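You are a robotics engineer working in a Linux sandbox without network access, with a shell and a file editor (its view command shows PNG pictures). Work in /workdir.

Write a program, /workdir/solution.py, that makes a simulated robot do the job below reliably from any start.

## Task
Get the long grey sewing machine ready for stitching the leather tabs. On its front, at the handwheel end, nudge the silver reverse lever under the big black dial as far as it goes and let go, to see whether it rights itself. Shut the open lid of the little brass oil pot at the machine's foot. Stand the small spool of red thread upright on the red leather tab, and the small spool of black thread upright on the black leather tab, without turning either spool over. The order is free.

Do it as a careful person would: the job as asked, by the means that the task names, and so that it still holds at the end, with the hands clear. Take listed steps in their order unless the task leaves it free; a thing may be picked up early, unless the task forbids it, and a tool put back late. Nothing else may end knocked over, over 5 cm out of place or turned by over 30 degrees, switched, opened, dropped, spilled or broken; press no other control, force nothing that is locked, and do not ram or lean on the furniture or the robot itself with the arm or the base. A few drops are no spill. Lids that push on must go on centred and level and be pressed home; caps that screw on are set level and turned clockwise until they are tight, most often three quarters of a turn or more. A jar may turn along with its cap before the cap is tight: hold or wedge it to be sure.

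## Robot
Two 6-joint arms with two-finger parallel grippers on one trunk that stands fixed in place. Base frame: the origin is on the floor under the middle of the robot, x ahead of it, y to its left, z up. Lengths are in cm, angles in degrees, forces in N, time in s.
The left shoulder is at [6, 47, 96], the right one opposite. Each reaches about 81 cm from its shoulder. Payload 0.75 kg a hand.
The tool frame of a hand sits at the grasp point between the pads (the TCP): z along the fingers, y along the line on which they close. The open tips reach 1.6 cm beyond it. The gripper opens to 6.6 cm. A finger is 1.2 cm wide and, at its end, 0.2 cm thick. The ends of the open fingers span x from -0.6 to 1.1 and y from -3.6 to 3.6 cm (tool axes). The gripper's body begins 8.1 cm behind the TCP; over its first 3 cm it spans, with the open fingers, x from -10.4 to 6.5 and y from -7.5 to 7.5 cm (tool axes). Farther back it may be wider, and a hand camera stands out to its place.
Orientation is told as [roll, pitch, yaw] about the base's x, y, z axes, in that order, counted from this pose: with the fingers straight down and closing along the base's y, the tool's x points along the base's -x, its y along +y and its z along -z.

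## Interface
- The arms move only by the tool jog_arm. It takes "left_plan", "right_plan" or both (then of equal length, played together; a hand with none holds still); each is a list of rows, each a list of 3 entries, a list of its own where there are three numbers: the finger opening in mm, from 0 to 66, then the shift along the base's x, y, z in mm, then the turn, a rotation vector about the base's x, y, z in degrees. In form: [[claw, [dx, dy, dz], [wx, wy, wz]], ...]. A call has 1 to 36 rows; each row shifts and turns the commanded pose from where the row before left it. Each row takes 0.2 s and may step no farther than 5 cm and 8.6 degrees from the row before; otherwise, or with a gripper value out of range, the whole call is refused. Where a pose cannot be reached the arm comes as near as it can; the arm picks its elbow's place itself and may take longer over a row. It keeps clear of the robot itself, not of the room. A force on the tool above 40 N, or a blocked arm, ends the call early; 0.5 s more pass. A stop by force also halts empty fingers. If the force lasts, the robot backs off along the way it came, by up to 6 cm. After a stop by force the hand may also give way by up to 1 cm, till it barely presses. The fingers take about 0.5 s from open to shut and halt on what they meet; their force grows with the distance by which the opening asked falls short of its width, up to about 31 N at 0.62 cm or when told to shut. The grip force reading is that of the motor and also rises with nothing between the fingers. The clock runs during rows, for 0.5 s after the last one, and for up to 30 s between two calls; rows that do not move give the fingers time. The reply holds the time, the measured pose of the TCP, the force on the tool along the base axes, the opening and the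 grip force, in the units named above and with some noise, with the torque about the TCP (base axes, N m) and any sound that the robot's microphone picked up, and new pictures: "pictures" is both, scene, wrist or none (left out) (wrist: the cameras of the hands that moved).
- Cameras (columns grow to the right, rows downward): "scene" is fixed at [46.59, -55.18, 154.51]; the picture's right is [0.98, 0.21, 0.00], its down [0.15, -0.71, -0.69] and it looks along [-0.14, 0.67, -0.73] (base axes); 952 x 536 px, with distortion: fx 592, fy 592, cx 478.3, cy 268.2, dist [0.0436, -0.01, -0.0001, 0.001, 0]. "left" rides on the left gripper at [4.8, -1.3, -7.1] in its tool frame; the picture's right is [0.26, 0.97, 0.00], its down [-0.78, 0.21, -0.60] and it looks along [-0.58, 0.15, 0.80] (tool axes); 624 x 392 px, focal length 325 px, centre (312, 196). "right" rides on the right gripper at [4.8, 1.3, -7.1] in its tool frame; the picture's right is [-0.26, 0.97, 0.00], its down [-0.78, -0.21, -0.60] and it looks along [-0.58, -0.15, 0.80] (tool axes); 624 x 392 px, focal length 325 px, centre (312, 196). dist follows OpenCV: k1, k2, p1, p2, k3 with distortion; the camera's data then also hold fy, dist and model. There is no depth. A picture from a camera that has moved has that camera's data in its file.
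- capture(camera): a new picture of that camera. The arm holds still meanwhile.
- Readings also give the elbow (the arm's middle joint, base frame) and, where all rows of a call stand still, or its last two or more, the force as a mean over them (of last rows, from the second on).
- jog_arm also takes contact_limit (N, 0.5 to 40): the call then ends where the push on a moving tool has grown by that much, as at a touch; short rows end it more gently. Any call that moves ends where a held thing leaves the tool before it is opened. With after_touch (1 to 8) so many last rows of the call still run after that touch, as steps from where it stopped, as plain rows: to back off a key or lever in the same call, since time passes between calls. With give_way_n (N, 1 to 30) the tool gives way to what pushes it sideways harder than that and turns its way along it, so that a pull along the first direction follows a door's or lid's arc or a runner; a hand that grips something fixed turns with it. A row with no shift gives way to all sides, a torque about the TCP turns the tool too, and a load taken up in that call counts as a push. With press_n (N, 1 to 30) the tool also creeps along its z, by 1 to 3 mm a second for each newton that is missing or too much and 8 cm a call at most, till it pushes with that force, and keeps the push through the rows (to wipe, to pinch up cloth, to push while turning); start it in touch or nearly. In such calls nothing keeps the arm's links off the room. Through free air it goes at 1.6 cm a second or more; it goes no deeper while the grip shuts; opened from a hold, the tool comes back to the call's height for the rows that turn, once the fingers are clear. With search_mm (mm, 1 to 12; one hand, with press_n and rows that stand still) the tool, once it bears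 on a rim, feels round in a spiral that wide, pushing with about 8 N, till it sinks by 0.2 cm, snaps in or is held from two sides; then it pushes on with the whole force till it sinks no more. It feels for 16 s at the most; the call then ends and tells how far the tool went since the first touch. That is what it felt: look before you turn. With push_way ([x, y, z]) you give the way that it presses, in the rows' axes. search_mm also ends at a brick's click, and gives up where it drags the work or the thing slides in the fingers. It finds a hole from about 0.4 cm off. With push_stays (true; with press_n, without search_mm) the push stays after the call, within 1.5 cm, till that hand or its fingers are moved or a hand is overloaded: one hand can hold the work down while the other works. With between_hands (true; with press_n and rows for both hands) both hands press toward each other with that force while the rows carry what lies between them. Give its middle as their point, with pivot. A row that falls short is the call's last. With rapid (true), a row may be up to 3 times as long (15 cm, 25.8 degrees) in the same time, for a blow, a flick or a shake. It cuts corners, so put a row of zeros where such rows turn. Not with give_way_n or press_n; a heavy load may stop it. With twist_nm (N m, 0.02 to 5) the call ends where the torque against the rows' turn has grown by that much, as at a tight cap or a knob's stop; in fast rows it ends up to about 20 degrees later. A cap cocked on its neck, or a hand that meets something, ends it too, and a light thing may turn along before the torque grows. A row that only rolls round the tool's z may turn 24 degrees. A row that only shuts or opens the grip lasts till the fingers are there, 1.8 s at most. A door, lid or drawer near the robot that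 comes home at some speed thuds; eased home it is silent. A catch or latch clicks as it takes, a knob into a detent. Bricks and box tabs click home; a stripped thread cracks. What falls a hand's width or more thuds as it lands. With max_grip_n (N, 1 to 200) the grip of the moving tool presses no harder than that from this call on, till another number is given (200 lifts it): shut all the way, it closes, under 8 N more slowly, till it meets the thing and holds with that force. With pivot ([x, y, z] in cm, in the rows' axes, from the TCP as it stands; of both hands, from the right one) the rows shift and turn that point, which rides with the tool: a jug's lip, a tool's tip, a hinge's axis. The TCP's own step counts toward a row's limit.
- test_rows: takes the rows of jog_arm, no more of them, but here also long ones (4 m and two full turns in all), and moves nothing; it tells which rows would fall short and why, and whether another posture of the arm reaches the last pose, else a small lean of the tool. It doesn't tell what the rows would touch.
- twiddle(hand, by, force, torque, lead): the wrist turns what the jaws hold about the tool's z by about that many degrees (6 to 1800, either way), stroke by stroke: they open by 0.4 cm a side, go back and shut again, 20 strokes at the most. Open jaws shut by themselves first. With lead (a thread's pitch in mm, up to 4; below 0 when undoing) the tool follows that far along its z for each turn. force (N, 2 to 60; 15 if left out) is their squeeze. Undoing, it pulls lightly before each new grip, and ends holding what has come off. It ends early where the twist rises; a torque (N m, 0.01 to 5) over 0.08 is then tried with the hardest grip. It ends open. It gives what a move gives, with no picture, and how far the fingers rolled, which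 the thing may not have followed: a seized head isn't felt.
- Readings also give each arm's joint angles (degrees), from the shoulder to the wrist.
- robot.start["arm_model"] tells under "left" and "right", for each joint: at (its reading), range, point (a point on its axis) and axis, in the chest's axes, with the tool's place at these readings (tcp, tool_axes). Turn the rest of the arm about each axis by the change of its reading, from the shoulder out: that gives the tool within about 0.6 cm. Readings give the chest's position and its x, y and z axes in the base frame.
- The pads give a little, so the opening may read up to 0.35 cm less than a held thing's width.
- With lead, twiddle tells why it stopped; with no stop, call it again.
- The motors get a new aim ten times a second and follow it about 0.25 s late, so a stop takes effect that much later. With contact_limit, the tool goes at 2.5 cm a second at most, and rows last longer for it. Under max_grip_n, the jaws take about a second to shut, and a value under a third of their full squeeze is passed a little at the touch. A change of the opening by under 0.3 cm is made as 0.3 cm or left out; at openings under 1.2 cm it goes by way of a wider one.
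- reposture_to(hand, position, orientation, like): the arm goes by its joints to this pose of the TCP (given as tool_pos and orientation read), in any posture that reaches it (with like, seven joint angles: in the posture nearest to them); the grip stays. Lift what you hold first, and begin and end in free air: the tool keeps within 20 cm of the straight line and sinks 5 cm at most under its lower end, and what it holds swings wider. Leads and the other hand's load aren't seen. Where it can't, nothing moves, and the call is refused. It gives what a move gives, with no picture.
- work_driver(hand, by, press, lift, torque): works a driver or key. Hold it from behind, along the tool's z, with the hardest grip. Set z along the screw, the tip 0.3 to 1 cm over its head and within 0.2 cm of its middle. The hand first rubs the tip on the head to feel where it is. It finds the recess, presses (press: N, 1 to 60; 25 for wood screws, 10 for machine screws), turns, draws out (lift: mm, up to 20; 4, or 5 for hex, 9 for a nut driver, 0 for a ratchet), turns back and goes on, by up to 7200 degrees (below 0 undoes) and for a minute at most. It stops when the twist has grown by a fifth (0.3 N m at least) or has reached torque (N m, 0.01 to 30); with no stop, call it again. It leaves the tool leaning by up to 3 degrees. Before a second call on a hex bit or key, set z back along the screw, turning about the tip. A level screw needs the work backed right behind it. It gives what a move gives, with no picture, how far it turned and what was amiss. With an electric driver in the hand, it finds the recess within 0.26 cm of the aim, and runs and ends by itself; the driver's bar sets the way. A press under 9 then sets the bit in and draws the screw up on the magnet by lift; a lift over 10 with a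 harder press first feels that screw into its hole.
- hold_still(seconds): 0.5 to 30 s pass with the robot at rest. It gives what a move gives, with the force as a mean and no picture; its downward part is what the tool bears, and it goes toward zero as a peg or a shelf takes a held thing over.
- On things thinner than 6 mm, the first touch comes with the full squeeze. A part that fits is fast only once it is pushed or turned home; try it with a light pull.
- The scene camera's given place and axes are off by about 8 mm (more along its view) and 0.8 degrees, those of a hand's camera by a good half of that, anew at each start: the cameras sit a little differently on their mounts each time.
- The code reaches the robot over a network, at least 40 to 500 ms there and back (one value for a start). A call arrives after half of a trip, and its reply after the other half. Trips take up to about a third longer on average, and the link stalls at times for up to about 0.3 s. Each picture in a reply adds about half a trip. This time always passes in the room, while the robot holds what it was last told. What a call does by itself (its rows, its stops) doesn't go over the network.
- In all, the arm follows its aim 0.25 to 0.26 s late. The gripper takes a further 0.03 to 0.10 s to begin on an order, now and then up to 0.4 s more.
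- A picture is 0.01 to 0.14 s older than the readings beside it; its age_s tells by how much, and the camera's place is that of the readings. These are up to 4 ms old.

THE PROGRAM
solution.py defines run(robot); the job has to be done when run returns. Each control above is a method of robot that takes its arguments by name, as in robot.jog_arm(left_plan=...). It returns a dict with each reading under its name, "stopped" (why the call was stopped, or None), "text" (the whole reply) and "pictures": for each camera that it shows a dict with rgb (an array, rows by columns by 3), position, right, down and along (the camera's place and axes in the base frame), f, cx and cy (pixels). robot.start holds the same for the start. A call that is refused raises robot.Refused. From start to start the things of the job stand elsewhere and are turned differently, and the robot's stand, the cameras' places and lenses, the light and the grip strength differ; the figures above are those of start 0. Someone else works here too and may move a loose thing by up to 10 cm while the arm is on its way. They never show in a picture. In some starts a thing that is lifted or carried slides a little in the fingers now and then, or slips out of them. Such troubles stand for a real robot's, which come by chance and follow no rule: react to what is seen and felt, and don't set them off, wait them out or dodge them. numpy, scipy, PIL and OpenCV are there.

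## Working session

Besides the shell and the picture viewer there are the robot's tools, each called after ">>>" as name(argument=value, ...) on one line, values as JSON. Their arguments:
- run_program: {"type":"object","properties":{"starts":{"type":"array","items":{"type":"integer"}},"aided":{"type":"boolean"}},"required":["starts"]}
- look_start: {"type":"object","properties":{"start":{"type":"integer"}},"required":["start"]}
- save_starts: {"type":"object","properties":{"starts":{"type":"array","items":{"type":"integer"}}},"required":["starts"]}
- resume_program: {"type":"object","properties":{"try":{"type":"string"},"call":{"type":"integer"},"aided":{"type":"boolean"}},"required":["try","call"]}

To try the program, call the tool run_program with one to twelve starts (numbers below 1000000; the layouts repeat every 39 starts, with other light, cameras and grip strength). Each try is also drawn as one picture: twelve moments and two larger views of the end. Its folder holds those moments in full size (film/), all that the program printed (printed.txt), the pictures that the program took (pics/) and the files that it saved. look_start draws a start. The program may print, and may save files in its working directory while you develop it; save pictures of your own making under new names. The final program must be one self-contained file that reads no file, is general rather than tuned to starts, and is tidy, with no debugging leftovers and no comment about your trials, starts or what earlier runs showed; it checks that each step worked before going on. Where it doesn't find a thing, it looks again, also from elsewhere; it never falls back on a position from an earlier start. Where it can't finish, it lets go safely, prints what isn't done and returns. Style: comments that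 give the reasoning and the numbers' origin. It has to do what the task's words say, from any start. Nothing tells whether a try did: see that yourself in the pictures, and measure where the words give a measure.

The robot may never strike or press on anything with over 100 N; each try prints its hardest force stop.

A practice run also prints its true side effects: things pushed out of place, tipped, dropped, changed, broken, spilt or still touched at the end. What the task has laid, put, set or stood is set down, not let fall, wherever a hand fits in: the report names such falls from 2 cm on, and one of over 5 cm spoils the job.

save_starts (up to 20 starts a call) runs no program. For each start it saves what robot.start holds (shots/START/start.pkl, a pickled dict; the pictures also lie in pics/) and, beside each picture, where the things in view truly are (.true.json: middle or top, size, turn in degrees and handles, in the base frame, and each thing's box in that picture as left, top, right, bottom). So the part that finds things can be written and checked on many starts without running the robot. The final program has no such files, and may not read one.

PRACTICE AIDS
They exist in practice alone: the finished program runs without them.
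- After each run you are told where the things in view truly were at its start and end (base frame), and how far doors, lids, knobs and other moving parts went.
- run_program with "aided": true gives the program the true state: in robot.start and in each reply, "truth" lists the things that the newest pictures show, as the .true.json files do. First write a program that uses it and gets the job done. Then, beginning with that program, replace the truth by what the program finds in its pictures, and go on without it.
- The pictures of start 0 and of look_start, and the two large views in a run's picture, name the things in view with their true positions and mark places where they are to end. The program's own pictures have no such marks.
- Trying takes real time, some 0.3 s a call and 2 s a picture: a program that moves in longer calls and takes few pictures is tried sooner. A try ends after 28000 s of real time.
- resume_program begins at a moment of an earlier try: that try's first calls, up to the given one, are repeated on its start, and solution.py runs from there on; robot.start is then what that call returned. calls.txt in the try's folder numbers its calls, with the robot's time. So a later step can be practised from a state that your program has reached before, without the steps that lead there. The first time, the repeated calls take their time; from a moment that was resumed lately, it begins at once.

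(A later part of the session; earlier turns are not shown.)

>>> run_program(starts=[401,402,403,404,405,406,407,408,409,410,411,412])

```text
start 401: the program ran to its end; ended at 189 s after 121 calls; force stops 0; side effects: none; picture: runs/020_start401/film.png
truly, at the start (base frame, cm): reverse lever middle [57.8, 22.5, 87.1], turned to -0.0 degrees (shut 0.0, open 22.0); oil reservoir lid middle [58.3, 15.1, 91.2], turned to 110.0 degrees (shut 0.0, open 110.0); thread spool middle [55.8, -2.1, 84.1], turned -90.0 degrees; leather tab middle [42.3, -4.5, 82.1], turned 99.0 degrees; thread spool middle [53.9, -7.8, 84.1], turned 47.0 degrees; leather tab middle [37.0, 12.0, 82.3], turned -180.0 degrees; stitch length dial middle [59.8, 22.5, 92.5], turned to 60.0 degrees (shut 0.0, open 120.0); handwheel middle [66.2, 3.8, 98.4], turned to 0.0 degrees (shut 0.0, open 360.0); winder tension knob middle [69.6, 28.4, 107.7], turned to 90.0 degrees (shut 0.0, open 180.0); wound bobbin middle [67.2, 37.9, 105.0], turned 90.0 degrees; thin cord middle [59.2, 28.7, 82.8]; thin cord middle [59.1, 29.8, 83.0]; thin cord middle [59.3, 28.8, 82.7]; thin cord middle [59.1, 29.2, 82.7]; thin cord middle [59.6, 27.7, 82.5]; thin cord middle [59.3, 28.6, 82.5]
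truly, at the end (base frame, cm): reverse lever middle [57.8, 22.5, 87.1], turned to -0.0 degrees (shut 0.0, open 22.0); oil reservoir lid middle [58.3, 11.5, 88.6], turned to -0.0 degrees (shut 0.0, open 110.0); thread spool middle [42.3, -4.3, 84.4], turned -63.0 degrees; leather tab middle [42.3, -4.5, 82.1], turned 99.0 degrees; thread spool middle [36.7, 12.3, 84.6], turned 63.0 degrees; leather tab middle [36.9, 11.8, 82.3], turned 179.0 degrees; wound bobbin middle [67.2, 37.9, 105.0], turned 90.0 degrees; loose elastic cord middle [49.4, 64.5, 82.1]; bobbin winder latch middle [68.7, 40.0, 105.0], turned to 0.0 degrees (shut 0.0, open 46.0); loose elastic cord middle [49.6, 69.2, 82.2]; thin cord middle [58.2, 34.4, 82.7]; thin cord middle [58.4, 34.1, 82.7]; thin cord middle [58.3, 34.4, 82.4]; thin cord middle [58.3, 34.1, 82.4]; thin cord middle [58.3, 33.7, 82.2]; thin cord middle [58.5, 33.7, 82.4]
truly, parts that move: reverse lever turns from 0 (shut) to 22 (open) degrees: -0 at the start, -0 to 22 on the way, -0 at the end; oil reservoir lid turns from 0 (shut) to 110 (open) degrees: 110 at the start, -0 to 110 on the way, -0 at the end; stitch length dial turns from 0 (shut) to 120 (open) degrees: 60 at the start, 60 to 60 on the way, 60 at the end; handwheel turns from 0 (shut) to 360 (open) degrees: 0 at the start, 0 to 0 on the way, 0 at the end; winder tension knob turns from 0 (shut) to 180 (open) degrees: 90 at the start, 90 to 90 on the way, 90 at the end; machine power switch turns from -12 (shut) to 12 (open) degrees: -12 at the start, -12 to -12 on the way, -12 at the end; bobbin winder latch turns from 0 (shut) to 46 (open) degrees: 0 at the start, 0 to 0 on the way, 0 at the end
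The reverse lever went to its stop and was let go; it righted itself.
The oil pot is shut.
Both spools stand on their tabs.
The machine is ready.

start 402: the program ran to its end; ended at 183 s after 131 calls; force stops 0; side effects: none; picture: runs/020_start402/film.png
truly, at the start (base frame, cm): reverse lever middle [62.8, 17.5, 87.1], turned to -0.0 degrees (shut 0.0, open 22.0); oil reservoir lid middle [63.3, 10.1, 91.2], turned to 110.0 degrees (shut 0.0, open 110.0); thread spool middle [62.1, -12.5, 84.1], turned 17.0 degrees; leather tab middle [45.4, -19.4, 82.1], turned -17.0 degrees; thread spool middle [55.4, -5.5, 84.1], turned 39.0 degrees; leather tab middle [42.0, 7.0, 82.3], turned -180.0 degrees; thread tension knob middle [65.6, 73.6, 96.7], turned to 120.0 degrees (shut 0.0, open 240.0); loose elastic cord middle [54.6, 64.2, 82.2]; loose elastic cord middle [54.4, 59.5, 82.1]
truly, at the end (base frame, cm): reverse lever middle [62.8, 17.5, 87.1], turned to -0.0 degrees (shut 0.0, open 22.0); oil reservoir lid middle [63.3, 6.5, 88.6], turned to -0.0 degrees (shut 0.0, open 110.0); thread spool middle [45.5, -19.5, 84.4], turned 41.0 degrees; leather tab middle [45.4, -19.4, 82.1], turned -17.0 degrees; thread spool middle [41.8, 7.2, 84.6], turned 56.0 degrees; wound bobbin middle [72.2, 32.9, 105.0], turned 90.0 degrees
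truly, parts that move: reverse lever turns from 0 (shut) to 22 (open) degrees: -0 at the start, -0 to 22 on the way, -0 at the end; oil reservoir lid turns from 0 (shut) to 110 (open) degrees: 110 at the start, -0 to 110 on the way, -0 at the end; thread tension knob turns from 0 (shut) to 240 (open) degrees: 120 at the start, 120 to 120 on the way, 120 at the end; stitch length dial turns from 0 (shut) to 120 (open) degrees: 60 at the start, 60 to 60 on the way, 60 at the end; handwheel turns from 0 (shut) to 360 (open) degrees: 0 at the start, 0 to 0 on the way, 0 at the end; machine power switch turns from -12 (shut) to 12 (open) degrees: -12 at the start, -12 to -12 on the way, -12 at the end
The reverse lever went to its stop and was let go; it righted itself.
The oil pot is shut.
Both spools stand on their tabs.
The machine is ready.

start 403: the program ran to its end; ended at 170 s after 123 calls; force stops 0; side effects: none; picture: runs/020_start403/film.png
truly, at the start (base frame, cm): reverse lever middle [52.8, 17.5, 87.1], turned to -0.0 degrees (shut 0.0, open 22.0); oil reservoir lid middle [53.3, 10.1, 91.2], turned to 110.0 degrees (shut 0.0, open 110.0); thread spool middle [35.5, -21.1, 84.1], turned 59.0 degrees; leather tab middle [34.0, -9.0, 82.1], turned -90.0 degrees; thread spool middle [42.3, -4.4, 84.1], turned -103.0 degrees; leather tab middle [32.0, 7.0, 82.3], turned -180.0 degrees; thread take-up lever middle [56.4, 77.1, 100.9], turned to 0.0 degrees (shut 0.0, open 45.0); thread tension knob middle [55.6, 73.6, 96.7], turned to 120.0 degrees (shut 0.0, open 240.0); loose elastic cord middle [44.6, 64.2, 82.2]; loose elastic cord middle [44.4, 59.6, 82.1]; handwheel middle [61.2, -1.2, 98.4], turned to 0.0 degrees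 (shut 0.0, open 360.0); stitch length dial middle [54.8, 17.5, 92.5], turned to 60.0 degrees (shut 0.0, open 120.0)
truly, at the end (base frame, cm): reverse lever middle [52.8, 17.5, 87.1], turned to -0.0 degrees (shut 0.0, open 22.0); oil reservoir lid middle [53.3, 6.5, 88.6], turned to -0.0 degrees (shut 0.0, open 110.0); thread spool middle [33.6, -8.8, 84.4], turned 71.0 degrees; leather tab middle [34.0, -9.0, 82.1], turned -90.0 degrees; thread spool middle [31.7, 7.3, 84.6], turned -110.0 degrees; leather tab middle [32.1, 7.0, 82.3], turned 179.0 degrees; wound bobbin middle [62.2, 32.9, 105.0], turned 90.0 degrees; loose elastic cord middle [44.4, 59.6, 82.1]; bobbin winder latch middle [63.7, 35.0, 105.0], turned to 0.0 degrees (shut 0.0, open 46.0); loose elastic cord middle [44.6, 64.2, 82.2]; thin cord middle [53.2, 29.4, 82.7]; thin cord middle [53.2, 29.5, 82.4]; thin cord middle [53.4, 29.1, 82.7]; thin cord middle [53.3, 29.1, 82.4]; thin cord middle [53.3, 28.7, 82.2]; thin cord middle [53.5, 28.8, 82.4]
truly, parts that move: reverse lever turns from 0 (shut) to 22 (open) degrees: -0 at the start, -0 to 22 on the way, -0 at the end; oil reservoir lid turns from 0 (shut) to 110 (open) degrees: 110 at the start, -0 to 110 on the way, -0 at the end; thread take-up lever turns from 0 (shut) to 45 (open) degrees: 0 at the start, 0 to 0 on the way, 0 at the end; thread tension knob turns from 0 (shut) to 240 (open) degrees: 120 at the start, 120 to 120 on the way, 120 at the end; handwheel turns from 0 (shut) to 360 (open) degrees: 0 at the start, 0 to 0 on the way, 0 at the end; stitch length dial turns from 0 (shut) to 120 (open) degrees: 60 at the start, 60 to 60 on the way, 60 at the end; winder tension knob turns from 0 (shut) to 180 (open) degrees: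 90 at the start, 90 to 90 on the way, 90 at the end; bobbin winder latch turns from 0 (shut) to 46 (open) degrees: 0 at the start, 0 to 0 on the way, 0 at the end
The reverse lever went to its stop and was let go; it righted itself.
The oil pot is shut.
Both spools stand on their tabs.
The machine is ready.

start 404: the program ran to its end; ended at 164 s after 117 calls; force stops 0; side effects: none; picture: runs/020_start404/film.png
truly, at the start (base frame, cm): reverse lever middle [52.8, 17.5, 87.1], turned to -0.0 degrees (shut 0.0, open 22.0); oil reservoir lid middle [53.3, 10.1, 91.2], turned to 110.0 degrees (shut 0.0, open 110.0); thread spool middle [54.3, -16.3, 84.1], turned 77.0 degrees; leather tab middle [40.5, -7.8, 82.1], turned 29.0 degrees; thread spool middle [45.1, 5.7, 84.1], turned 21.0 degrees; leather tab middle [32.0, 7.0, 82.3], turned -180.0 degrees; stitch length dial middle [54.8, 17.5, 92.5], turned to 60.0 degrees (shut 0.0, open 120.0); winder tension knob middle [64.6, 23.4, 107.7], turned to 90.0 degrees (shut 0.0, open 180.0); wound bobbin middle [62.2, 32.9, 105.0], turned 90.0 degrees; thin cord middle [54.1, 24.8, 83.0]; thin cord middle [54.2, 23.7, 82.8]; thin cord middle [53.9, 25.4, 82.9]; thin cord middle [53.7, 26.1, 82.8]; thin cord middle [53.8, 25.1, 82.7]; thin cord middle [54.1, 24.2, 82.7]; thin cord middle [53.7, 26.5, 82.9]
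truly, at the end (base frame, cm): reverse lever middle [52.8, 17.5, 87.1], turned to -0.0 degrees (shut 0.0, open 22.0); oil reservoir lid middle [53.3, 6.5, 88.6], turned to -0.0 degrees (shut 0.0, open 110.0); thread spool middle [40.6, -7.6, 84.4], turned 93.0 degrees; leather tab middle [40.5, -7.8, 82.1], turned 29.0 degrees; thread spool middle [32.1, 7.2, 84.6], turned 41.0 degrees; leather tab middle [32.1, 7.0, 82.3], turned 179.0 degrees; wound bobbin middle [62.2, 32.9, 105.0], turned 90.0 degrees; bobbin winder latch middle [63.7, 35.0, 105.0], turned to 0.0 degrees (shut 0.0, open 46.0); thin cord middle [53.2, 29.4, 82.7]; thin cord middle [53.3, 29.4, 82.4]; thin cord middle [53.4, 29.1, 82.7]; thin cord middle [53.3, 29.1, 82.4]; winder tension knob middle [64.6, 23.4, 107.7], turned to 90.0 degrees (shut 0.0, open 180.0); thin cord middle [53.3, 28.7, 82.2]; thin cord middle [53.5, 28.7, 82.4]; thin cord middle [53.6, 27.7, 82.6]
truly, parts that move: reverse lever turns from 0 (shut) to 22 (open) degrees: -0 at the start, -0 to 22 on the way, -0 at the end; oil reservoir lid turns from 0 (shut) to 110 (open) degrees: 110 at the start, -0 to 110 on the way, -0 at the end; stitch length dial turns from 0 (shut) to 120 (open) degrees: 60 at the start, 60 to 60 on the way, 60 at the end; winder tension knob turns from 0 (shut) to 180 (open) degrees: 90 at the start, 90 to 90 on the way, 90 at the end; bobbin winder latch turns from 0 (shut) to 46 (open) degrees: 0 at the start, 0 to 0 on the way, 0 at the end; handwheel turns from 0 (shut) to 360 (open) degrees: 0 at the start, 0 to 0 on the way, 0 at the end; machine power switch turns from -12 (shut) to 12 (open) degrees: -12 at the start, -12 to -12 on the way, -12 at the end
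The reverse lever went to its stop and was let go; it righted itself.
The oil pot is shut.
Both spools stand on their tabs.
The machine is ready.

start 405: the program ran to its end; ended at 174 s after 119 calls; force stops 0; side effects: none; picture: runs/020_start405/film.png
truly, at the start (base frame, cm): reverse lever middle [52.8, 17.5, 87.1], turned to -0.0 degrees (shut 0.0, open 22.0); oil reservoir lid middle [53.3, 10.1, 91.2], turned to 110.0 degrees (shut 0.0, open 110.0); thread spool middle [50.5, -10.9, 84.1], turned 77.0 degrees; leather tab middle [42.4, -15.1, 82.1], turned 153.0 degrees; thread spool middle [40.2, -4.9, 84.1], turned -42.0 degrees; leather tab middle [32.0, 7.0, 82.3], turned -180.0 degrees; thread take-up lever middle [56.4, 77.1, 100.9], turned to 0.0 degrees (shut 0.0, open 45.0); thread tension knob middle [55.6, 73.6, 96.7], turned to 120.0 degrees (shut 0.0, open 240.0); loose elastic cord middle [44.6, 64.2, 82.2]; foot pressure screw middle [61.9, 80.2, 106.7], turned to 120.0 degrees (shut 0.0, open 240.0); loose elastic cord middle [44.4, 59.5, 82.1]; handwheel middle [61.2, -1.2, 98.4], turned to 0.0 degrees (shut 0.0, open 360.0); presser foot middle [63.1, 81.6, 85.8], slid to 0.79 (shut 0.0, open 1.1); bobbin slide plate middle [60.4, 85.0, 82.1], slid to 0.0 (shut 0.0, open 5.0); stitch length dial middle [54.8, 17.5, 92.5], turned to 60.0 degrees (shut 0.0, open 120.0)
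truly, at the end (base frame, cm): reverse lever middle [52.8, 17.5, 87.1], turned to -0.0 degrees (shut 0.0, open 22.0); oil reservoir lid middle [53.3, 6.5, 88.6], turned to -0.0 degrees (shut 0.0, open 110.0); thread spool middle [42.6, -15.0, 84.4], turned 79.0 degrees; leather tab middle [42.4, -15.1, 82.1], turned 153.0 degrees; thread spool middle [32.0, 7.2, 84.6], turned -31.0 degrees; leather tab middle [32.0, 7.1, 82.3], turned 180.0 degrees; wound bobbin middle [62.2, 32.9, 105.0], turned 90.0 degrees; loose elastic cord middle [44.4, 59.5, 82.1]; bobbin winder latch middle [63.7, 35.0, 105.0], turned to 0.0 degrees (shut 0.0, open 46.0); loose elastic cord middle [44.6, 64.2, 82.2]; thread tension knob middle [55.6, 73.6, 96.7], turned to 120.0 degrees (shut 0.0, open 240.0); thin cord middle [53.2, 29.4, 82.7]; thin cord middle [53.4, 29.1, 82.7]; thin cord middle [53.3, 29.4, 82.4]; thin cord middle [53.3, 29.1, 82.4]; winder tension knob middle [64.6, 23.4, 107.7], turned to 90.0 degrees (shut 0.0, open 180.0)
truly, parts that move: reverse lever turns from 0 (shut) to 22 (open) degrees: -0 at the start, -0 to 22 on the way, -0 at the end; oil reservoir lid turns from 0 (shut) to 110 (open) degrees: 110 at the start, -0 to 110 on the way, -0 at the end; thread take-up lever turns from 0 (shut) to 45 (open) degrees: 0 at the start, 0 to 0 on the way, 0 at the end; thread tension knob turns from 0 (shut) to 240 (open) degrees: 120 at the start, 120 to 120 on the way, 120 at the end; foot pressure screw turns from 0 (shut) to 240 (open) degrees: 120 at the start, 120 to 120 on the way, 120 at the end; handwheel turns from 0 (shut) to 360 (open) degrees: 0 at the start, 0 to 0 on the way, 0 at the end; presser foot slides from 0 (shut) to 11 (open) mm: 7.9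 at the start, 7.9 to 7.9 on the way, 7.9 at the end; bobbin slide plate slides from 0 (shut) to 50 (open) mm: 0 at the start, 0 to 0 on the way, 0 at the end
The reverse lever went to its stop and was let go; it righted itself.
The oil pot is shut.
Both spools stand on their tabs.
The machine is ready.

start 406: the program ran to its end; ended at 160 s after 115 calls; force stops 0; side effects: none; picture: runs/020_start406/film.png
truly, at the start (base frame, cm): reverse lever middle [52.8, 17.5, 87.1], turned to -0.0 degrees (shut 0.0, open 22.0); oil reservoir lid middle [53.3, 10.1, 91.2], turned to 110.0 degrees (shut 0.0, open 110.0); thread spool middle [50.3, -19.6, 84.1], turned 126.0 degrees; leather tab middle [38.6, -17.1, 82.1], turned 30.0 degrees; thread spool middle [35.0, -1.8, 84.1], turned 72.0 degrees; leather tab middle [32.0, 7.0, 82.3], turned -180.0 degrees; thread take-up lever middle [56.4, 77.1, 100.9], turned to 0.0 degrees (shut 0.0, open 45.0); thread tension knob middle [55.6, 73.6, 96.7], turned to 120.0 degrees (shut 0.0, open 240.0); loose elastic cord middle [44.6, 64.2, 82.2]; loose elastic cord middle [44.4, 59.5, 82.1]; handwheel middle [61.2, -1.2, 98.4], turned to 0.0 degrees (shut 0.0, open 360.0); presser foot middle [63.1, 81.6, 85.8], slid to 0.79 (shut 0.0, open 1.1); bobbin slide plate middle [60.4, 85.0, 82.1], slid to 0.0 (shut 0.0, open 5.0); stitch length dial middle [54.8, 17.5, 92.5], turned to 60.0 degrees (shut 0.0, open 120.0)
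truly, at the end (base frame, cm): reverse lever middle [52.8, 17.5, 87.1], turned to -0.0 degrees (shut 0.0, open 22.0); oil reservoir lid middle [53.3, 6.5, 88.6], turned to -0.0 degrees (shut 0.0, open 110.0); thread spool middle [38.8, -16.8, 84.4], turned 138.0 degrees; leather tab middle [38.6, -17.1, 82.1], turned 30.0 degrees; thread spool middle [31.7, 7.1, 84.6], turned 80.0 degrees; leather tab middle [32.0, 7.0, 82.3], turned -180.0 degrees; wound bobbin middle [62.2, 32.9, 105.0], turned 90.0 degrees; bobbin winder latch middle [63.7, 35.0, 105.0], turned to 0.0 degrees (shut 0.0, open 46.0); thin cord middle [53.2, 29.4, 82.7]; thin cord middle [53.3, 29.4, 82.4]; thin cord middle [53.4, 29.1, 82.7]; thin cord middle [53.3, 29.1, 82.4]; thin cord middle [53.3, 28.7, 82.2]; thin cord middle [53.5, 28.7, 82.4]; winder tension knob middle [64.6, 23.4, 107.7], turned to 90.0 degrees (shut 0.0, open 180.0); thin cord middle [53.6, 27.7, 82.6]
truly, parts that move: reverse lever turns from 0 (shut) to 22 (open) degrees: -0 at the start, -0 to 22 on the way, -0 at the end; oil reservoir lid turns from 0 (shut) to 110 (open) degrees: 110 at the start, -0 to 110 on the way, -0 at the end; thread take-up lever turns from 0 (shut) to 45 (open) degrees: 0 at the start, 0 to 0 on the way, 0 at the end; thread tension knob turns from 0 (shut) to 240 (open) degrees: 120 at the start, 120 to 120 on the way, 120 at the end; handwheel turns from 0 (shut) to 360 (open) degrees: 0 at the start, 0 to 0 on the way, 0 at the end; presser foot slides from 0 (shut) to 11 (open) mm: 7.9 at the start, 7.9 to 7.9 on the way, 7.9 at the end; bobbin slide plate slides from 0 (shut) to 50 (open) mm: 0 at the start, 0 to 0 on the way, 0 at the end; stitch length dial turns from 0 (shut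) to 120 (open) degrees: 60 at the start, 60 to 60 on the way, 60 at the end
The reverse lever went to its stop and was let go; it righted itself.
The oil pot is shut.
Both spools stand on their tabs.
The machine is ready.

start 407: the program ran to its end; ended at 178 s after 128 calls; force stops 0; side effects: none; picture: runs/020_start407/film.png
truly, at the start (base frame, cm): reverse lever middle [52.8, 17.5, 87.1], turned to -0.0 degrees (shut 0.0, open 22.0); oil reservoir lid middle [53.3, 10.1, 91.2], turned to 110.0 degrees (shut 0.0, open 110.0); thread spool middle [48.7, -17.9, 84.1], turned 46.0 degrees; leather tab middle [39.7, -20.9, 82.1], turned 99.0 degrees; thread spool middle [48.4, -5.4, 84.1], turned 159.0 degrees; leather tab middle [32.0, 7.0, 82.3], turned -180.0 degrees; thread tension knob middle [55.6, 73.6, 96.7], turned to 120.0 degrees (shut 0.0, open 240.0); thread take-up lever middle [56.4, 77.1, 100.9], turned to 0.0 degrees (shut 0.0, open 45.0); loose elastic cord middle [44.6, 64.2, 82.2]; loose elastic cord middle [44.4, 59.6, 82.1]; handwheel middle [61.2, -1.2, 98.4], turned to 0.0 degrees (shut 0.0, open 360.0); stitch length dial middle [54.8, 17.5, 92.5], turned to 60.0 degrees (shut 0.0, open 120.0)
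truly, at the end (base frame, cm): reverse lever middle [52.8, 17.5, 87.1], turned to -0.0 degrees (shut 0.0, open 22.0); oil reservoir lid middle [53.3, 6.5, 88.6], turned to -0.0 degrees (shut 0.0, open 110.0); thread spool middle [40.0, -20.6, 84.4], turned 50.0 degrees; leather tab middle [39.7, -20.9, 82.1], turned 99.0 degrees; thread spool middle [32.1, 6.9, 84.6], turned -178.0 degrees; leather tab middle [32.1, 7.2, 82.3], turned 180.0 degrees; loose elastic cord middle [44.4, 59.6, 82.1]; wound bobbin middle [62.2, 32.9, 105.0], turned 90.0 degrees; bobbin winder latch middle [63.7, 35.0, 105.0], turned to 0.0 degrees (shut 0.0, open 46.0); loose elastic cord middle [44.6, 64.2, 82.2]; thread tension knob middle [55.6, 73.6, 96.7], turned to 120.0 degrees (shut 0.0, open 240.0); thin cord middle [53.2, 29.4, 82.7]; thin cord middle [53.2, 29.5, 82.4]; thin cord middle [53.4, 29.1, 82.7]; thin cord middle [53.3, 29.1, 82.4]; thin cord middle [53.3, 28.7, 82.2]
truly, parts that move: reverse lever turns from 0 (shut) to 22 (open) degrees: -0 at the start, -0 to 22 on the way, -0 at the end; oil reservoir lid turns from 0 (shut) to 110 (open) degrees: 110 at the start, -0 to 110 on the way, -0 at the end; thread tension knob turns from 0 (shut) to 240 (open) degrees: 120 at the start, 120 to 120 on the way, 120 at the end; thread take-up lever turns from 0 (shut) to 45 (open) degrees: 0 at the start, 0 to 0 on the way, 0 at the end; handwheel turns from 0 (shut) to 360 (open) degrees: 0 at the start, 0 to 0 on the way, 0 at the end; stitch length dial turns from 0 (shut) to 120 (open) degrees: 60 at the start, 60 to 60 on the way, 60 at the end; winder tension knob turns from 0 (shut) to 180 (open) degrees: 90 at the start, 90 to 90 on the way, 90 at the end; bobbin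 winder latch turns from 0 (shut) to 46 (open) degrees: 0 at the start, 0 to 0 on the way, 0 at the end
The reverse lever went to its stop and was let go; it righted itself.
The oil pot is shut.
Trouble: the black spool is not where it was expected.
Both spools stand on their tabs.
The machine is ready.

start 408: the program ran to its end; ended at 217 s after 129 calls; force stops 0; side effects: none; picture: runs/020_start408/film.png
truly, at the start (base frame, cm): reverse lever middle [52.8, 17.5, 87.1], turned to -0.0 degrees (shut 0.0, open 22.0); oil reservoir lid middle [53.3, 10.1, 91.2], turned to 110.0 degrees (shut 0.0, open 110.0); thread spool middle [31.8, -10.7, 84.1], turned 49.0 degrees; leather tab middle [34.1, -19.1, 82.1], turned -163.0 degrees; thread spool middle [53.5, 0.3, 84.1], turned 103.0 degrees; leather tab middle [32.0, 7.0, 82.3], turned -180.0 degrees; stitch length dial middle [54.8, 17.5, 92.5], turned to 60.0 degrees (shut 0.0, open 120.0); handwheel middle [61.2, -1.2, 98.4], turned to 0.0 degrees (shut 0.0, open 360.0); winder tension knob middle [64.6, 23.4, 107.7], turned to 90.0 degrees (shut 0.0, open 180.0); thin cord middle [54.2, 23.7, 82.8]; thin cord middle [54.1, 24.8, 83.0]; thin cord middle [54.3, 23.8, 82.7]; thin cord middle [54.1, 24.2, 82.7]; thin cord middle [53.8, 25.1, 82.7]; thin cord middle [53.9, 25.4, 82.9]; thin cord middle [54.3, 23.6, 82.5]
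truly, at the end (base frame, cm): reverse lever middle [52.8, 17.5, 87.1], turned to -0.0 degrees (shut 0.0, open 22.0); oil reservoir lid middle [53.3, 6.5, 88.6], turned to -0.0 degrees (shut 0.0, open 110.0); thread spool middle [34.3, -19.1, 84.4], turned 38.0 degrees; leather tab middle [34.1, -19.1, 82.1], turned -163.0 degrees; thread spool middle [32.0, 7.6, 84.6], turned 134.0 degrees; leather tab middle [32.0, 7.1, 82.3], turned -180.0 degrees; bobbin winder latch middle [63.7, 35.0, 105.0], turned to 0.0 degrees (shut 0.0, open 46.0); thin cord middle [53.2, 29.4, 82.7]; thin cord middle [53.3, 29.4, 82.4]; thin cord middle [53.4, 29.1, 82.7]; thin cord middle [53.3, 29.1, 82.4]; winder tension knob middle [64.6, 23.4, 107.7], turned to 90.0 degrees (shut 0.0, open 180.0); thin cord middle [53.3, 28.7, 82.2]; thin cord middle [53.5, 28.7, 82.4]; thin cord middle [53.6, 27.7, 82.6]; thin cord middle [53.7, 27.8, 82.5]
truly, parts that move: reverse lever turns from 0 (shut) to 22 (open) degrees: -0 at the start, -0 to 22 on the way, -0 at the end; oil reservoir lid turns from 0 (shut) to 110 (open) degrees: 110 at the start, -0 to 110 on the way, -0 at the end; stitch length dial turns from 0 (shut) to 120 (open) degrees: 60 at the start, 60 to 60 on the way, 60 at the end; handwheel turns from 0 (shut) to 360 (open) degrees: 0 at the start, 0 to 0 on the way, 0 at the end; winder tension knob turns from 0 (shut) to 180 (open) degrees: 90 at the start, 90 to 90 on the way, 90 at the end; machine power switch turns from -12 (shut) to 12 (open) degrees: -12 at the start, -12 to -12 on the way, -12 at the end; bobbin winder latch turns from 0 (shut) to 46 (open) degrees: 0 at the start, 0 to 0 on the way, 0 at the end; thread tension knob turns from 0 (shut) to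 240 (open) degrees: 120 at the start, 120 to 120 on the way, 120 at the end
The reverse lever went to its stop and was let go; it righted itself.
The oil pot is shut.
Both spools stand on their tabs.
The machine is ready.

start 409: the program ran to its end; ended at 228 s after 127 calls; force stops 0; side effects: none; picture: runs/020_start409/film.png
truly, at the start (base frame, cm): reverse lever middle [52.8, 22.5, 87.1], turned to -0.0 degrees (shut 0.0, open 22.0); oil reservoir lid middle [53.3, 15.1, 91.2], turned to 110.0 degrees (shut 0.0, open 110.0); thread spool middle [32.9, -5.6, 84.1], turned 25.0 degrees; leather tab middle [34.9, -14.6, 82.1], turned -81.0 degrees; thread spool middle [35.8, 2.8, 84.1], turned 176.0 degrees; leather tab middle [32.0, 12.0, 82.3], turned -180.0 degrees; thread take-up lever middle [56.4, 82.1, 100.9], turned to 0.0 degrees (shut 0.0, open 45.0); thread tension knob middle [55.6, 78.6, 96.7], turned to 120.0 degrees (shut 0.0, open 240.0); loose elastic cord middle [44.6, 69.2, 82.2]; loose elastic cord middle [44.4, 64.5, 82.1]; walking foot screw middle [61.0, 87.1, 105.5], turned to 120.0 degrees (shut 0.0, open 240.0); foot pressure screw middle [61.9, 85.2, 106.7], turned to 120.0 degrees (shut 0.0, open 240.0); handwheel middle [61.2, 3.8, 98.4], turned to 0.0 degrees (shut 0.0, open 360.0); stitch length dial middle [54.8, 22.5, 92.5], turned to 60.0 degrees (shut 0.0, open 120.0); presser foot middle [63.1, 86.6, 85.8], slid to 0.79 (shut 0.0, open 1.1); bobbin slide plate middle [60.4, 90.0, 82.1], slid to 0.0 (shut 0.0, open 5.0)
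truly, at the end (base frame, cm): reverse lever middle [52.8, 22.5, 87.1], turned to -0.0 degrees (shut 0.0, open 22.0); oil reservoir lid middle [53.3, 11.5, 88.6], turned to -0.0 degrees (shut 0.0, open 110.0); thread spool middle [34.9, -14.4, 84.4], turned 16.0 degrees; leather tab middle [34.9, -14.6, 82.1], turned -81.0 degrees; leather tab middle [32.0, 12.1, 82.3], turned 180.0 degrees; wound bobbin middle [62.2, 37.9, 105.0], turned 90.0 degrees; bobbin winder latch middle [63.7, 40.0, 105.0], turned to 0.0 degrees (shut 0.0, open 46.0); loose elastic cord middle [44.4, 64.5, 82.1]; winder tension knob middle [64.6, 28.4, 107.7], turned to 90.0 degrees (shut 0.0, open 180.0); thin cord middle [53.2, 34.4, 82.7]; thin cord middle [53.4, 34.1, 82.7]; thin cord middle [53.3, 34.4, 82.4]; thin cord middle [53.3, 34.1, 82.4]; stitch length dial middle [54.8, 22.5, 92.5], turned to 60.0 degrees (shut 0.0, open 120.0); thin cord middle [53.3, 33.7, 82.2]; thin cord middle [53.5, 33.7, 82.4]
truly, parts that move: reverse lever turns from 0 (shut) to 22 (open) degrees: -0 at the start, -0 to 22 on the way, -0 at the end; oil reservoir lid turns from 0 (shut) to 110 (open) degrees: 110 at the start, -0 to 110 on the way, -0 at the end; thread take-up lever turns from 0 (shut) to 45 (open) degrees: 0 at the start, 0 to 0 on the way, 0 at the end; thread tension knob turns from 0 (shut) to 240 (open) degrees: 120 at the start, 120 to 120 on the way, 120 at the end; walking foot screw turns from 0 (shut) to 240 (open) degrees: 120 at the start, 120 to 120 on the way, 120 at the end; foot pressure screw turns from 0 (shut) to 240 (open) degrees: 120 at the start, 120 to 120 on the way, 120 at the end; handwheel turns from 0 (shut) to 360 (open) degrees: 0 at the start, 0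 to 0 on the way, 0 at the end; stitch length dial turns from 0 (shut) to 120 (open) degrees: 60 at the start, 60 to 60 on the way, 60 at the end
The reverse lever went to its stop and was let go; it righted itself.
The oil pot is shut.
Both spools stand on their tabs.
The machine is ready.

start 410: the program ran to its end; ended at 238 s after 127 calls; force stops 0; side effects: none; picture: runs/020_start410/film.png
truly, at the start (base frame, cm): reverse lever middle [52.8, 7.5, 87.1], turned to -0.0 degrees (shut 0.0, open 22.0); oil reservoir lid middle [53.3, 0.1, 91.2], turned to 110.0 degrees (shut 0.0, open 110.0); thread spool middle [54.1, -18.0, 84.1], turned -113.0 degrees; leather tab middle [34.0, -19.9, 82.1], turned -68.0 degrees; thread spool middle [40.4, -27.8, 84.1], turned -171.0 degrees; leather tab middle [32.0, -3.0, 82.3], turned -180.0 degrees; thread take-up lever middle [56.4, 67.1, 100.9], turned to 0.0 degrees (shut 0.0, open 45.0); thread tension knob middle [55.6, 63.6, 96.7], turned to 120.0 degrees (shut 0.0, open 240.0); walking foot screw middle [61.0, 72.1, 105.5], turned to 120.0 degrees (shut 0.0, open 240.0); foot pressure screw middle [61.9, 70.2, 106.7], turned to 120.0 degrees (shut 0.0, open 240.0); loose elastic cord middle [44.6, 54.2, 82.2]; needle bar middle [61.6, 71.6, 88.6], slid to 0.0 (shut 0.0, open 2.8); loose elastic cord middle [44.4, 49.5, 82.1]; handwheel middle [61.2, -11.2, 98.4], turned to 0.0 degrees (shut 0.0, open 360.0); presser foot middle [63.1, 71.6, 85.8], slid to 0.79 (shut 0.0, open 1.1); bobbin slide plate middle [60.4, 75.0, 82.1], slid to 0.0 (shut 0.0, open 5.0)
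truly, at the end (base frame, cm): reverse lever middle [52.8, 7.5, 87.1], turned to -0.0 degrees (shut 0.0, open 22.0); oil reservoir lid middle [53.3, -3.5, 88.6], turned to -0.0 degrees (shut 0.0, open 110.0); thread spool middle [33.3, -20.3, 84.4], turned -100.0 degrees; leather tab middle [34.0, -19.9, 82.1], turned -68.0 degrees; thread spool middle [31.9, -2.8, 84.6], turned -137.0 degrees; leather tab middle [32.2, -2.8, 82.3], turned -180.0 degrees; loose elastic cord middle [44.4, 49.5, 82.1]; loose elastic cord middle [44.6, 54.2, 82.2]; thread tension knob middle [55.6, 63.6, 96.7], turned to 120.0 degrees (shut 0.0, open 240.0); thread take-up lever middle [56.4, 67.1, 100.9], turned to 0.0 degrees (shut 0.0, open 45.0); foot pressure screw middle [61.9, 70.2, 106.7], turned to 120.0 degrees (shut 0.0, open 240.0); wound bobbin middle [62.2, 22.9, 105.0], turned 90.0 degrees; bobbin winder latch middle [63.7, 25.0, 105.0], turned to 0.0 degrees (shut 0.0, open 46.0)
truly, parts that move: reverse lever turns from 0 (shut) to 22 (open) degrees: -0 at the start, -0 to 22 on the way, -0 at the end; oil reservoir lid turns from 0 (shut) to 110 (open) degrees: 110 at the start, -0 to 110 on the way, -0 at the end; thread take-up lever turns from 0 (shut) to 45 (open) degrees: 0 at the start, 0 to 0 on the way, 0 at the end; thread tension knob turns from 0 (shut) to 240 (open) degrees: 120 at the start, 120 to 120 on the way, 120 at the end; walking foot screw turns from 0 (shut) to 240 (open) degrees: 120 at the start, 120 to 120 on the way, 120 at the end; foot pressure screw turns from 0 (shut) to 240 (open) degrees: 120 at the start, 120 to 120 on the way, 120 at the end; needle bar slides from 0 (shut) to 28 (open) mm: 0 at the start, 0 to 0 on the way, 0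 at the end; handwheel turns from 0 (shut) to 360 (open) degrees: 0 at the start, 0 to 0 on the way, 0 at the end
The reverse lever went to its stop and was let go; it righted itself.
The oil pot is shut.
Both spools stand on their tabs.
The machine is ready.

start 411: the program ran to its end; ended at 169 s after 119 calls; force stops 0; side effects: none; picture: runs/020_start411/film.png
truly, at the start (base frame, cm): reverse lever middle [52.8, 17.5, 87.1], turned to -0.0 degrees (shut 0.0, open 22.0); oil reservoir lid middle [53.3, 10.1, 91.2], turned to 110.0 degrees (shut 0.0, open 110.0); thread spool middle [40.7, -21.0, 84.1], turned -69.0 degrees; leather tab middle [34.2, -19.3, 82.1], turned 18.0 degrees; thread spool middle [41.3, -14.1, 84.1], turned 128.0 degrees; leather tab middle [32.0, 7.0, 82.3], turned -180.0 degrees; stitch length dial middle [54.8, 17.5, 92.5], turned to 60.0 degrees (shut 0.0, open 120.0); winder tension knob middle [64.6, 23.4, 107.7], turned to 90.0 degrees (shut 0.0, open 180.0); wound bobbin middle [62.2, 32.9, 105.0], turned 90.0 degrees; thin cord middle [54.2, 23.7, 82.8]; thin cord middle [54.1, 24.8, 83.0]; thin cord middle [54.1, 24.2, 82.7]; thin cord middle [54.3, 23.8, 82.7]; thin cord middle [53.9, 25.4, 82.9]; thin cord middle [53.8, 25.1, 82.7]; thin cord middle [53.7, 26.1, 82.8]
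truly, at the end (base frame, cm): reverse lever middle [52.8, 17.5, 87.1], turned to -0.0 degrees (shut 0.0, open 22.0); oil reservoir lid middle [53.3, 6.5, 88.6], turned to -0.0 degrees (shut 0.0, open 110.0); thread spool middle [34.6, -19.2, 84.4], turned -66.0 degrees; leather tab middle [34.2, -19.3, 82.1], turned 18.0 degrees; thread spool middle [31.9, 7.0, 84.6], turned 147.0 degrees; leather tab middle [32.1, 7.0, 82.3], turned 179.0 degrees; loose elastic cord middle [44.4, 59.5, 82.1]; wound bobbin middle [62.2, 32.9, 105.0], turned 90.0 degrees; bobbin winder latch middle [63.7, 35.0, 105.0], turned to 0.0 degrees (shut 0.0, open 46.0); loose elastic cord middle [44.6, 64.2, 82.2]; thread tension knob middle [55.6, 73.6, 96.7], turned to 120.0 degrees (shut 0.0, open 240.0); thread take-up lever middle [56.4, 77.1, 100.9], turned to 0.0 degrees (shut 0.0, open 45.0); thin cord middle [53.2, 29.4, 82.7]; thin cord middle [53.3, 29.4, 82.4]; thin cord middle [53.4, 29.1, 82.7]; thin cord middle [53.3, 29.1, 82.4]
truly, parts that move: reverse lever turns from 0 (shut) to 22 (open) degrees: -0 at the start, -0 to 22 on the way, -0 at the end; oil reservoir lid turns from 0 (shut) to 110 (open) degrees: 110 at the start, -0 to 110 on the way, -0 at the end; stitch length dial turns from 0 (shut) to 120 (open) degrees: 60 at the start, 60 to 60 on the way, 60 at the end; winder tension knob turns from 0 (shut) to 180 (open) degrees: 90 at the start, 90 to 90 on the way, 90 at the end; bobbin winder latch turns from 0 (shut) to 46 (open) degrees: 0 at the start, 0 to 0 on the way, 0 at the end; handwheel turns from 0 (shut) to 360 (open) degrees: 0 at the start, 0 to 0 on the way, 0 at the end; machine power switch turns from -12 (shut) to 12 (open) degrees: -12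 at the start, -12 to -12 on the way, -12 at the end; thread tension knob turns from 0 (shut) to 240 (open) degrees: 120 at the start, 120 to 120 on the way, 120 at the end
The reverse lever went to its stop and was let go; it righted itself.
The oil pot is shut.
Both spools stand on their tabs.
The machine is ready.

start 412: the program ran to its end; ended at 175 s after 119 calls; force stops 0; side effects: none; picture: runs/020_start412/film.png
truly, at the start (base frame, cm): reverse lever middle [52.8, 17.5, 87.1], turned to -0.0 degrees (shut 0.0, open 22.0); oil reservoir lid middle [53.3, 10.1, 91.2], turned to 110.0 degrees (shut 0.0, open 110.0); thread spool middle [45.5, -21.7, 84.1], turned 94.0 degrees; leather tab middle [45.5, -12.8, 82.1], turned 19.0 degrees; thread spool middle [44.9, 6.8, 84.1], turned -109.0 degrees; leather tab middle [32.0, 7.0, 82.3], turned -180.0 degrees; stitch length dial middle [54.8, 17.5, 92.5], turned to 60.0 degrees (shut 0.0, open 120.0); handwheel middle [61.2, -1.2, 98.4], turned to 0.0 degrees (shut 0.0, open 360.0); winder tension knob middle [64.6, 23.4, 107.7], turned to 90.0 degrees (shut 0.0, open 180.0); thin cord middle [54.2, 23.7, 82.8]; thin cord middle [54.1, 24.8, 83.0]; thin cord middle [54.3, 23.8, 82.7]; thin cord middle [54.1, 24.2, 82.7]; thin cord middle [54.6, 22.7, 82.5]; thin cord middle [54.4, 22.9, 82.3]; thin cord middle [54.3, 23.6, 82.5]
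truly, at the end (base frame, cm): reverse lever middle [52.8, 17.5, 87.1], turned to -0.0 degrees (shut 0.0, open 22.0); oil reservoir lid middle [53.3, 6.5, 88.6], turned to -0.0 degrees (shut 0.0, open 110.0); thread spool middle [45.8, -12.8, 84.4], turned 103.0 degrees; leather tab middle [45.5, -12.8, 82.1], turned 19.0 degrees; thread spool middle [32.4, 7.2, 84.6], turned -127.0 degrees; leather tab middle [32.2, 6.9, 82.3], turned 179.0 degrees; wound bobbin middle [62.2, 32.9, 105.0], turned 90.0 degrees; loose elastic cord middle [44.4, 59.5, 82.1]; bobbin winder latch middle [63.7, 35.0, 105.0], turned to 0.0 degrees (shut 0.0, open 46.0); loose elastic cord middle [44.6, 64.2, 82.2]; thread tension knob middle [55.6, 73.6, 96.7], turned to 120.0 degrees (shut 0.0, open 240.0); thin cord middle [53.2, 29.4, 82.7]; thin cord middle [53.4, 29.1, 82.7]; thin cord middle [53.3, 29.4, 82.4]; winder tension knob middle [64.6, 23.4, 107.7], turned to 90.0 degrees (shut 0.0, open 180.0); thin cord middle [53.3, 29.1, 82.4]
truly, parts that move: reverse lever turns from 0 (shut) to 22 (open) degrees: -0 at the start, -0 to 22 on the way, -0 at the end; oil reservoir lid turns from 0 (shut) to 110 (open) degrees: 110 at the start, -0 to 110 on the way, -0 at the end; stitch length dial turns from 0 (shut) to 120 (open) degrees: 60 at the start, 60 to 60 on the way, 60 at the end; handwheel turns from 0 (shut) to 360 (open) degrees: 0 at the start, 0 to 0 on the way, 0 at the end; winder tension knob turns from 0 (shut) to 180 (open) degrees: 90 at the start, 90 to 90 on the way, 90 at the end; bobbin winder latch turns from 0 (shut) to 46 (open) degrees: 0 at the start, 0 to 0 on the way, 0 at the end; machine power switch turns from -12 (shut) to 12 (open) degrees: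 -12 at the start, -12 to -12 on the way, -12 at the end; thread tension knob turns from 0 (shut) to 240 (open) degrees: 120 at the start, 120 to 120 on the way, 120 at the end
The reverse lever went to its stop and was let go; it righted itself.
The oil pot is shut.
Both spools stand on their tabs.
The machine is ready.
```

```bash
cd /workdir && python3 - <<'EOF'
import glob, cv2, numpy as np
tiles=[]
for r in sorted(glob.glob('runs/020_start*')):
    ps=sorted(glob.glob(r+'/pics/*.png'))[-2:]
    row=[]
    for p in ps:
        im=cv2.imread(p); im=cv2.resize(im[60:330,130:494],(243,180))
        cv2.putText(im,r[-3:],(4,16),0,0.55,(0,255,255),2); row.append(im)
    tiles.append(np.hstack(row))
cv2.imwrite('view/ends020.png',np.vstack([np.hstack(tiles[i:i+3]) for i in range(0,12,3)]))
EOF
```

```text
(no output)
```

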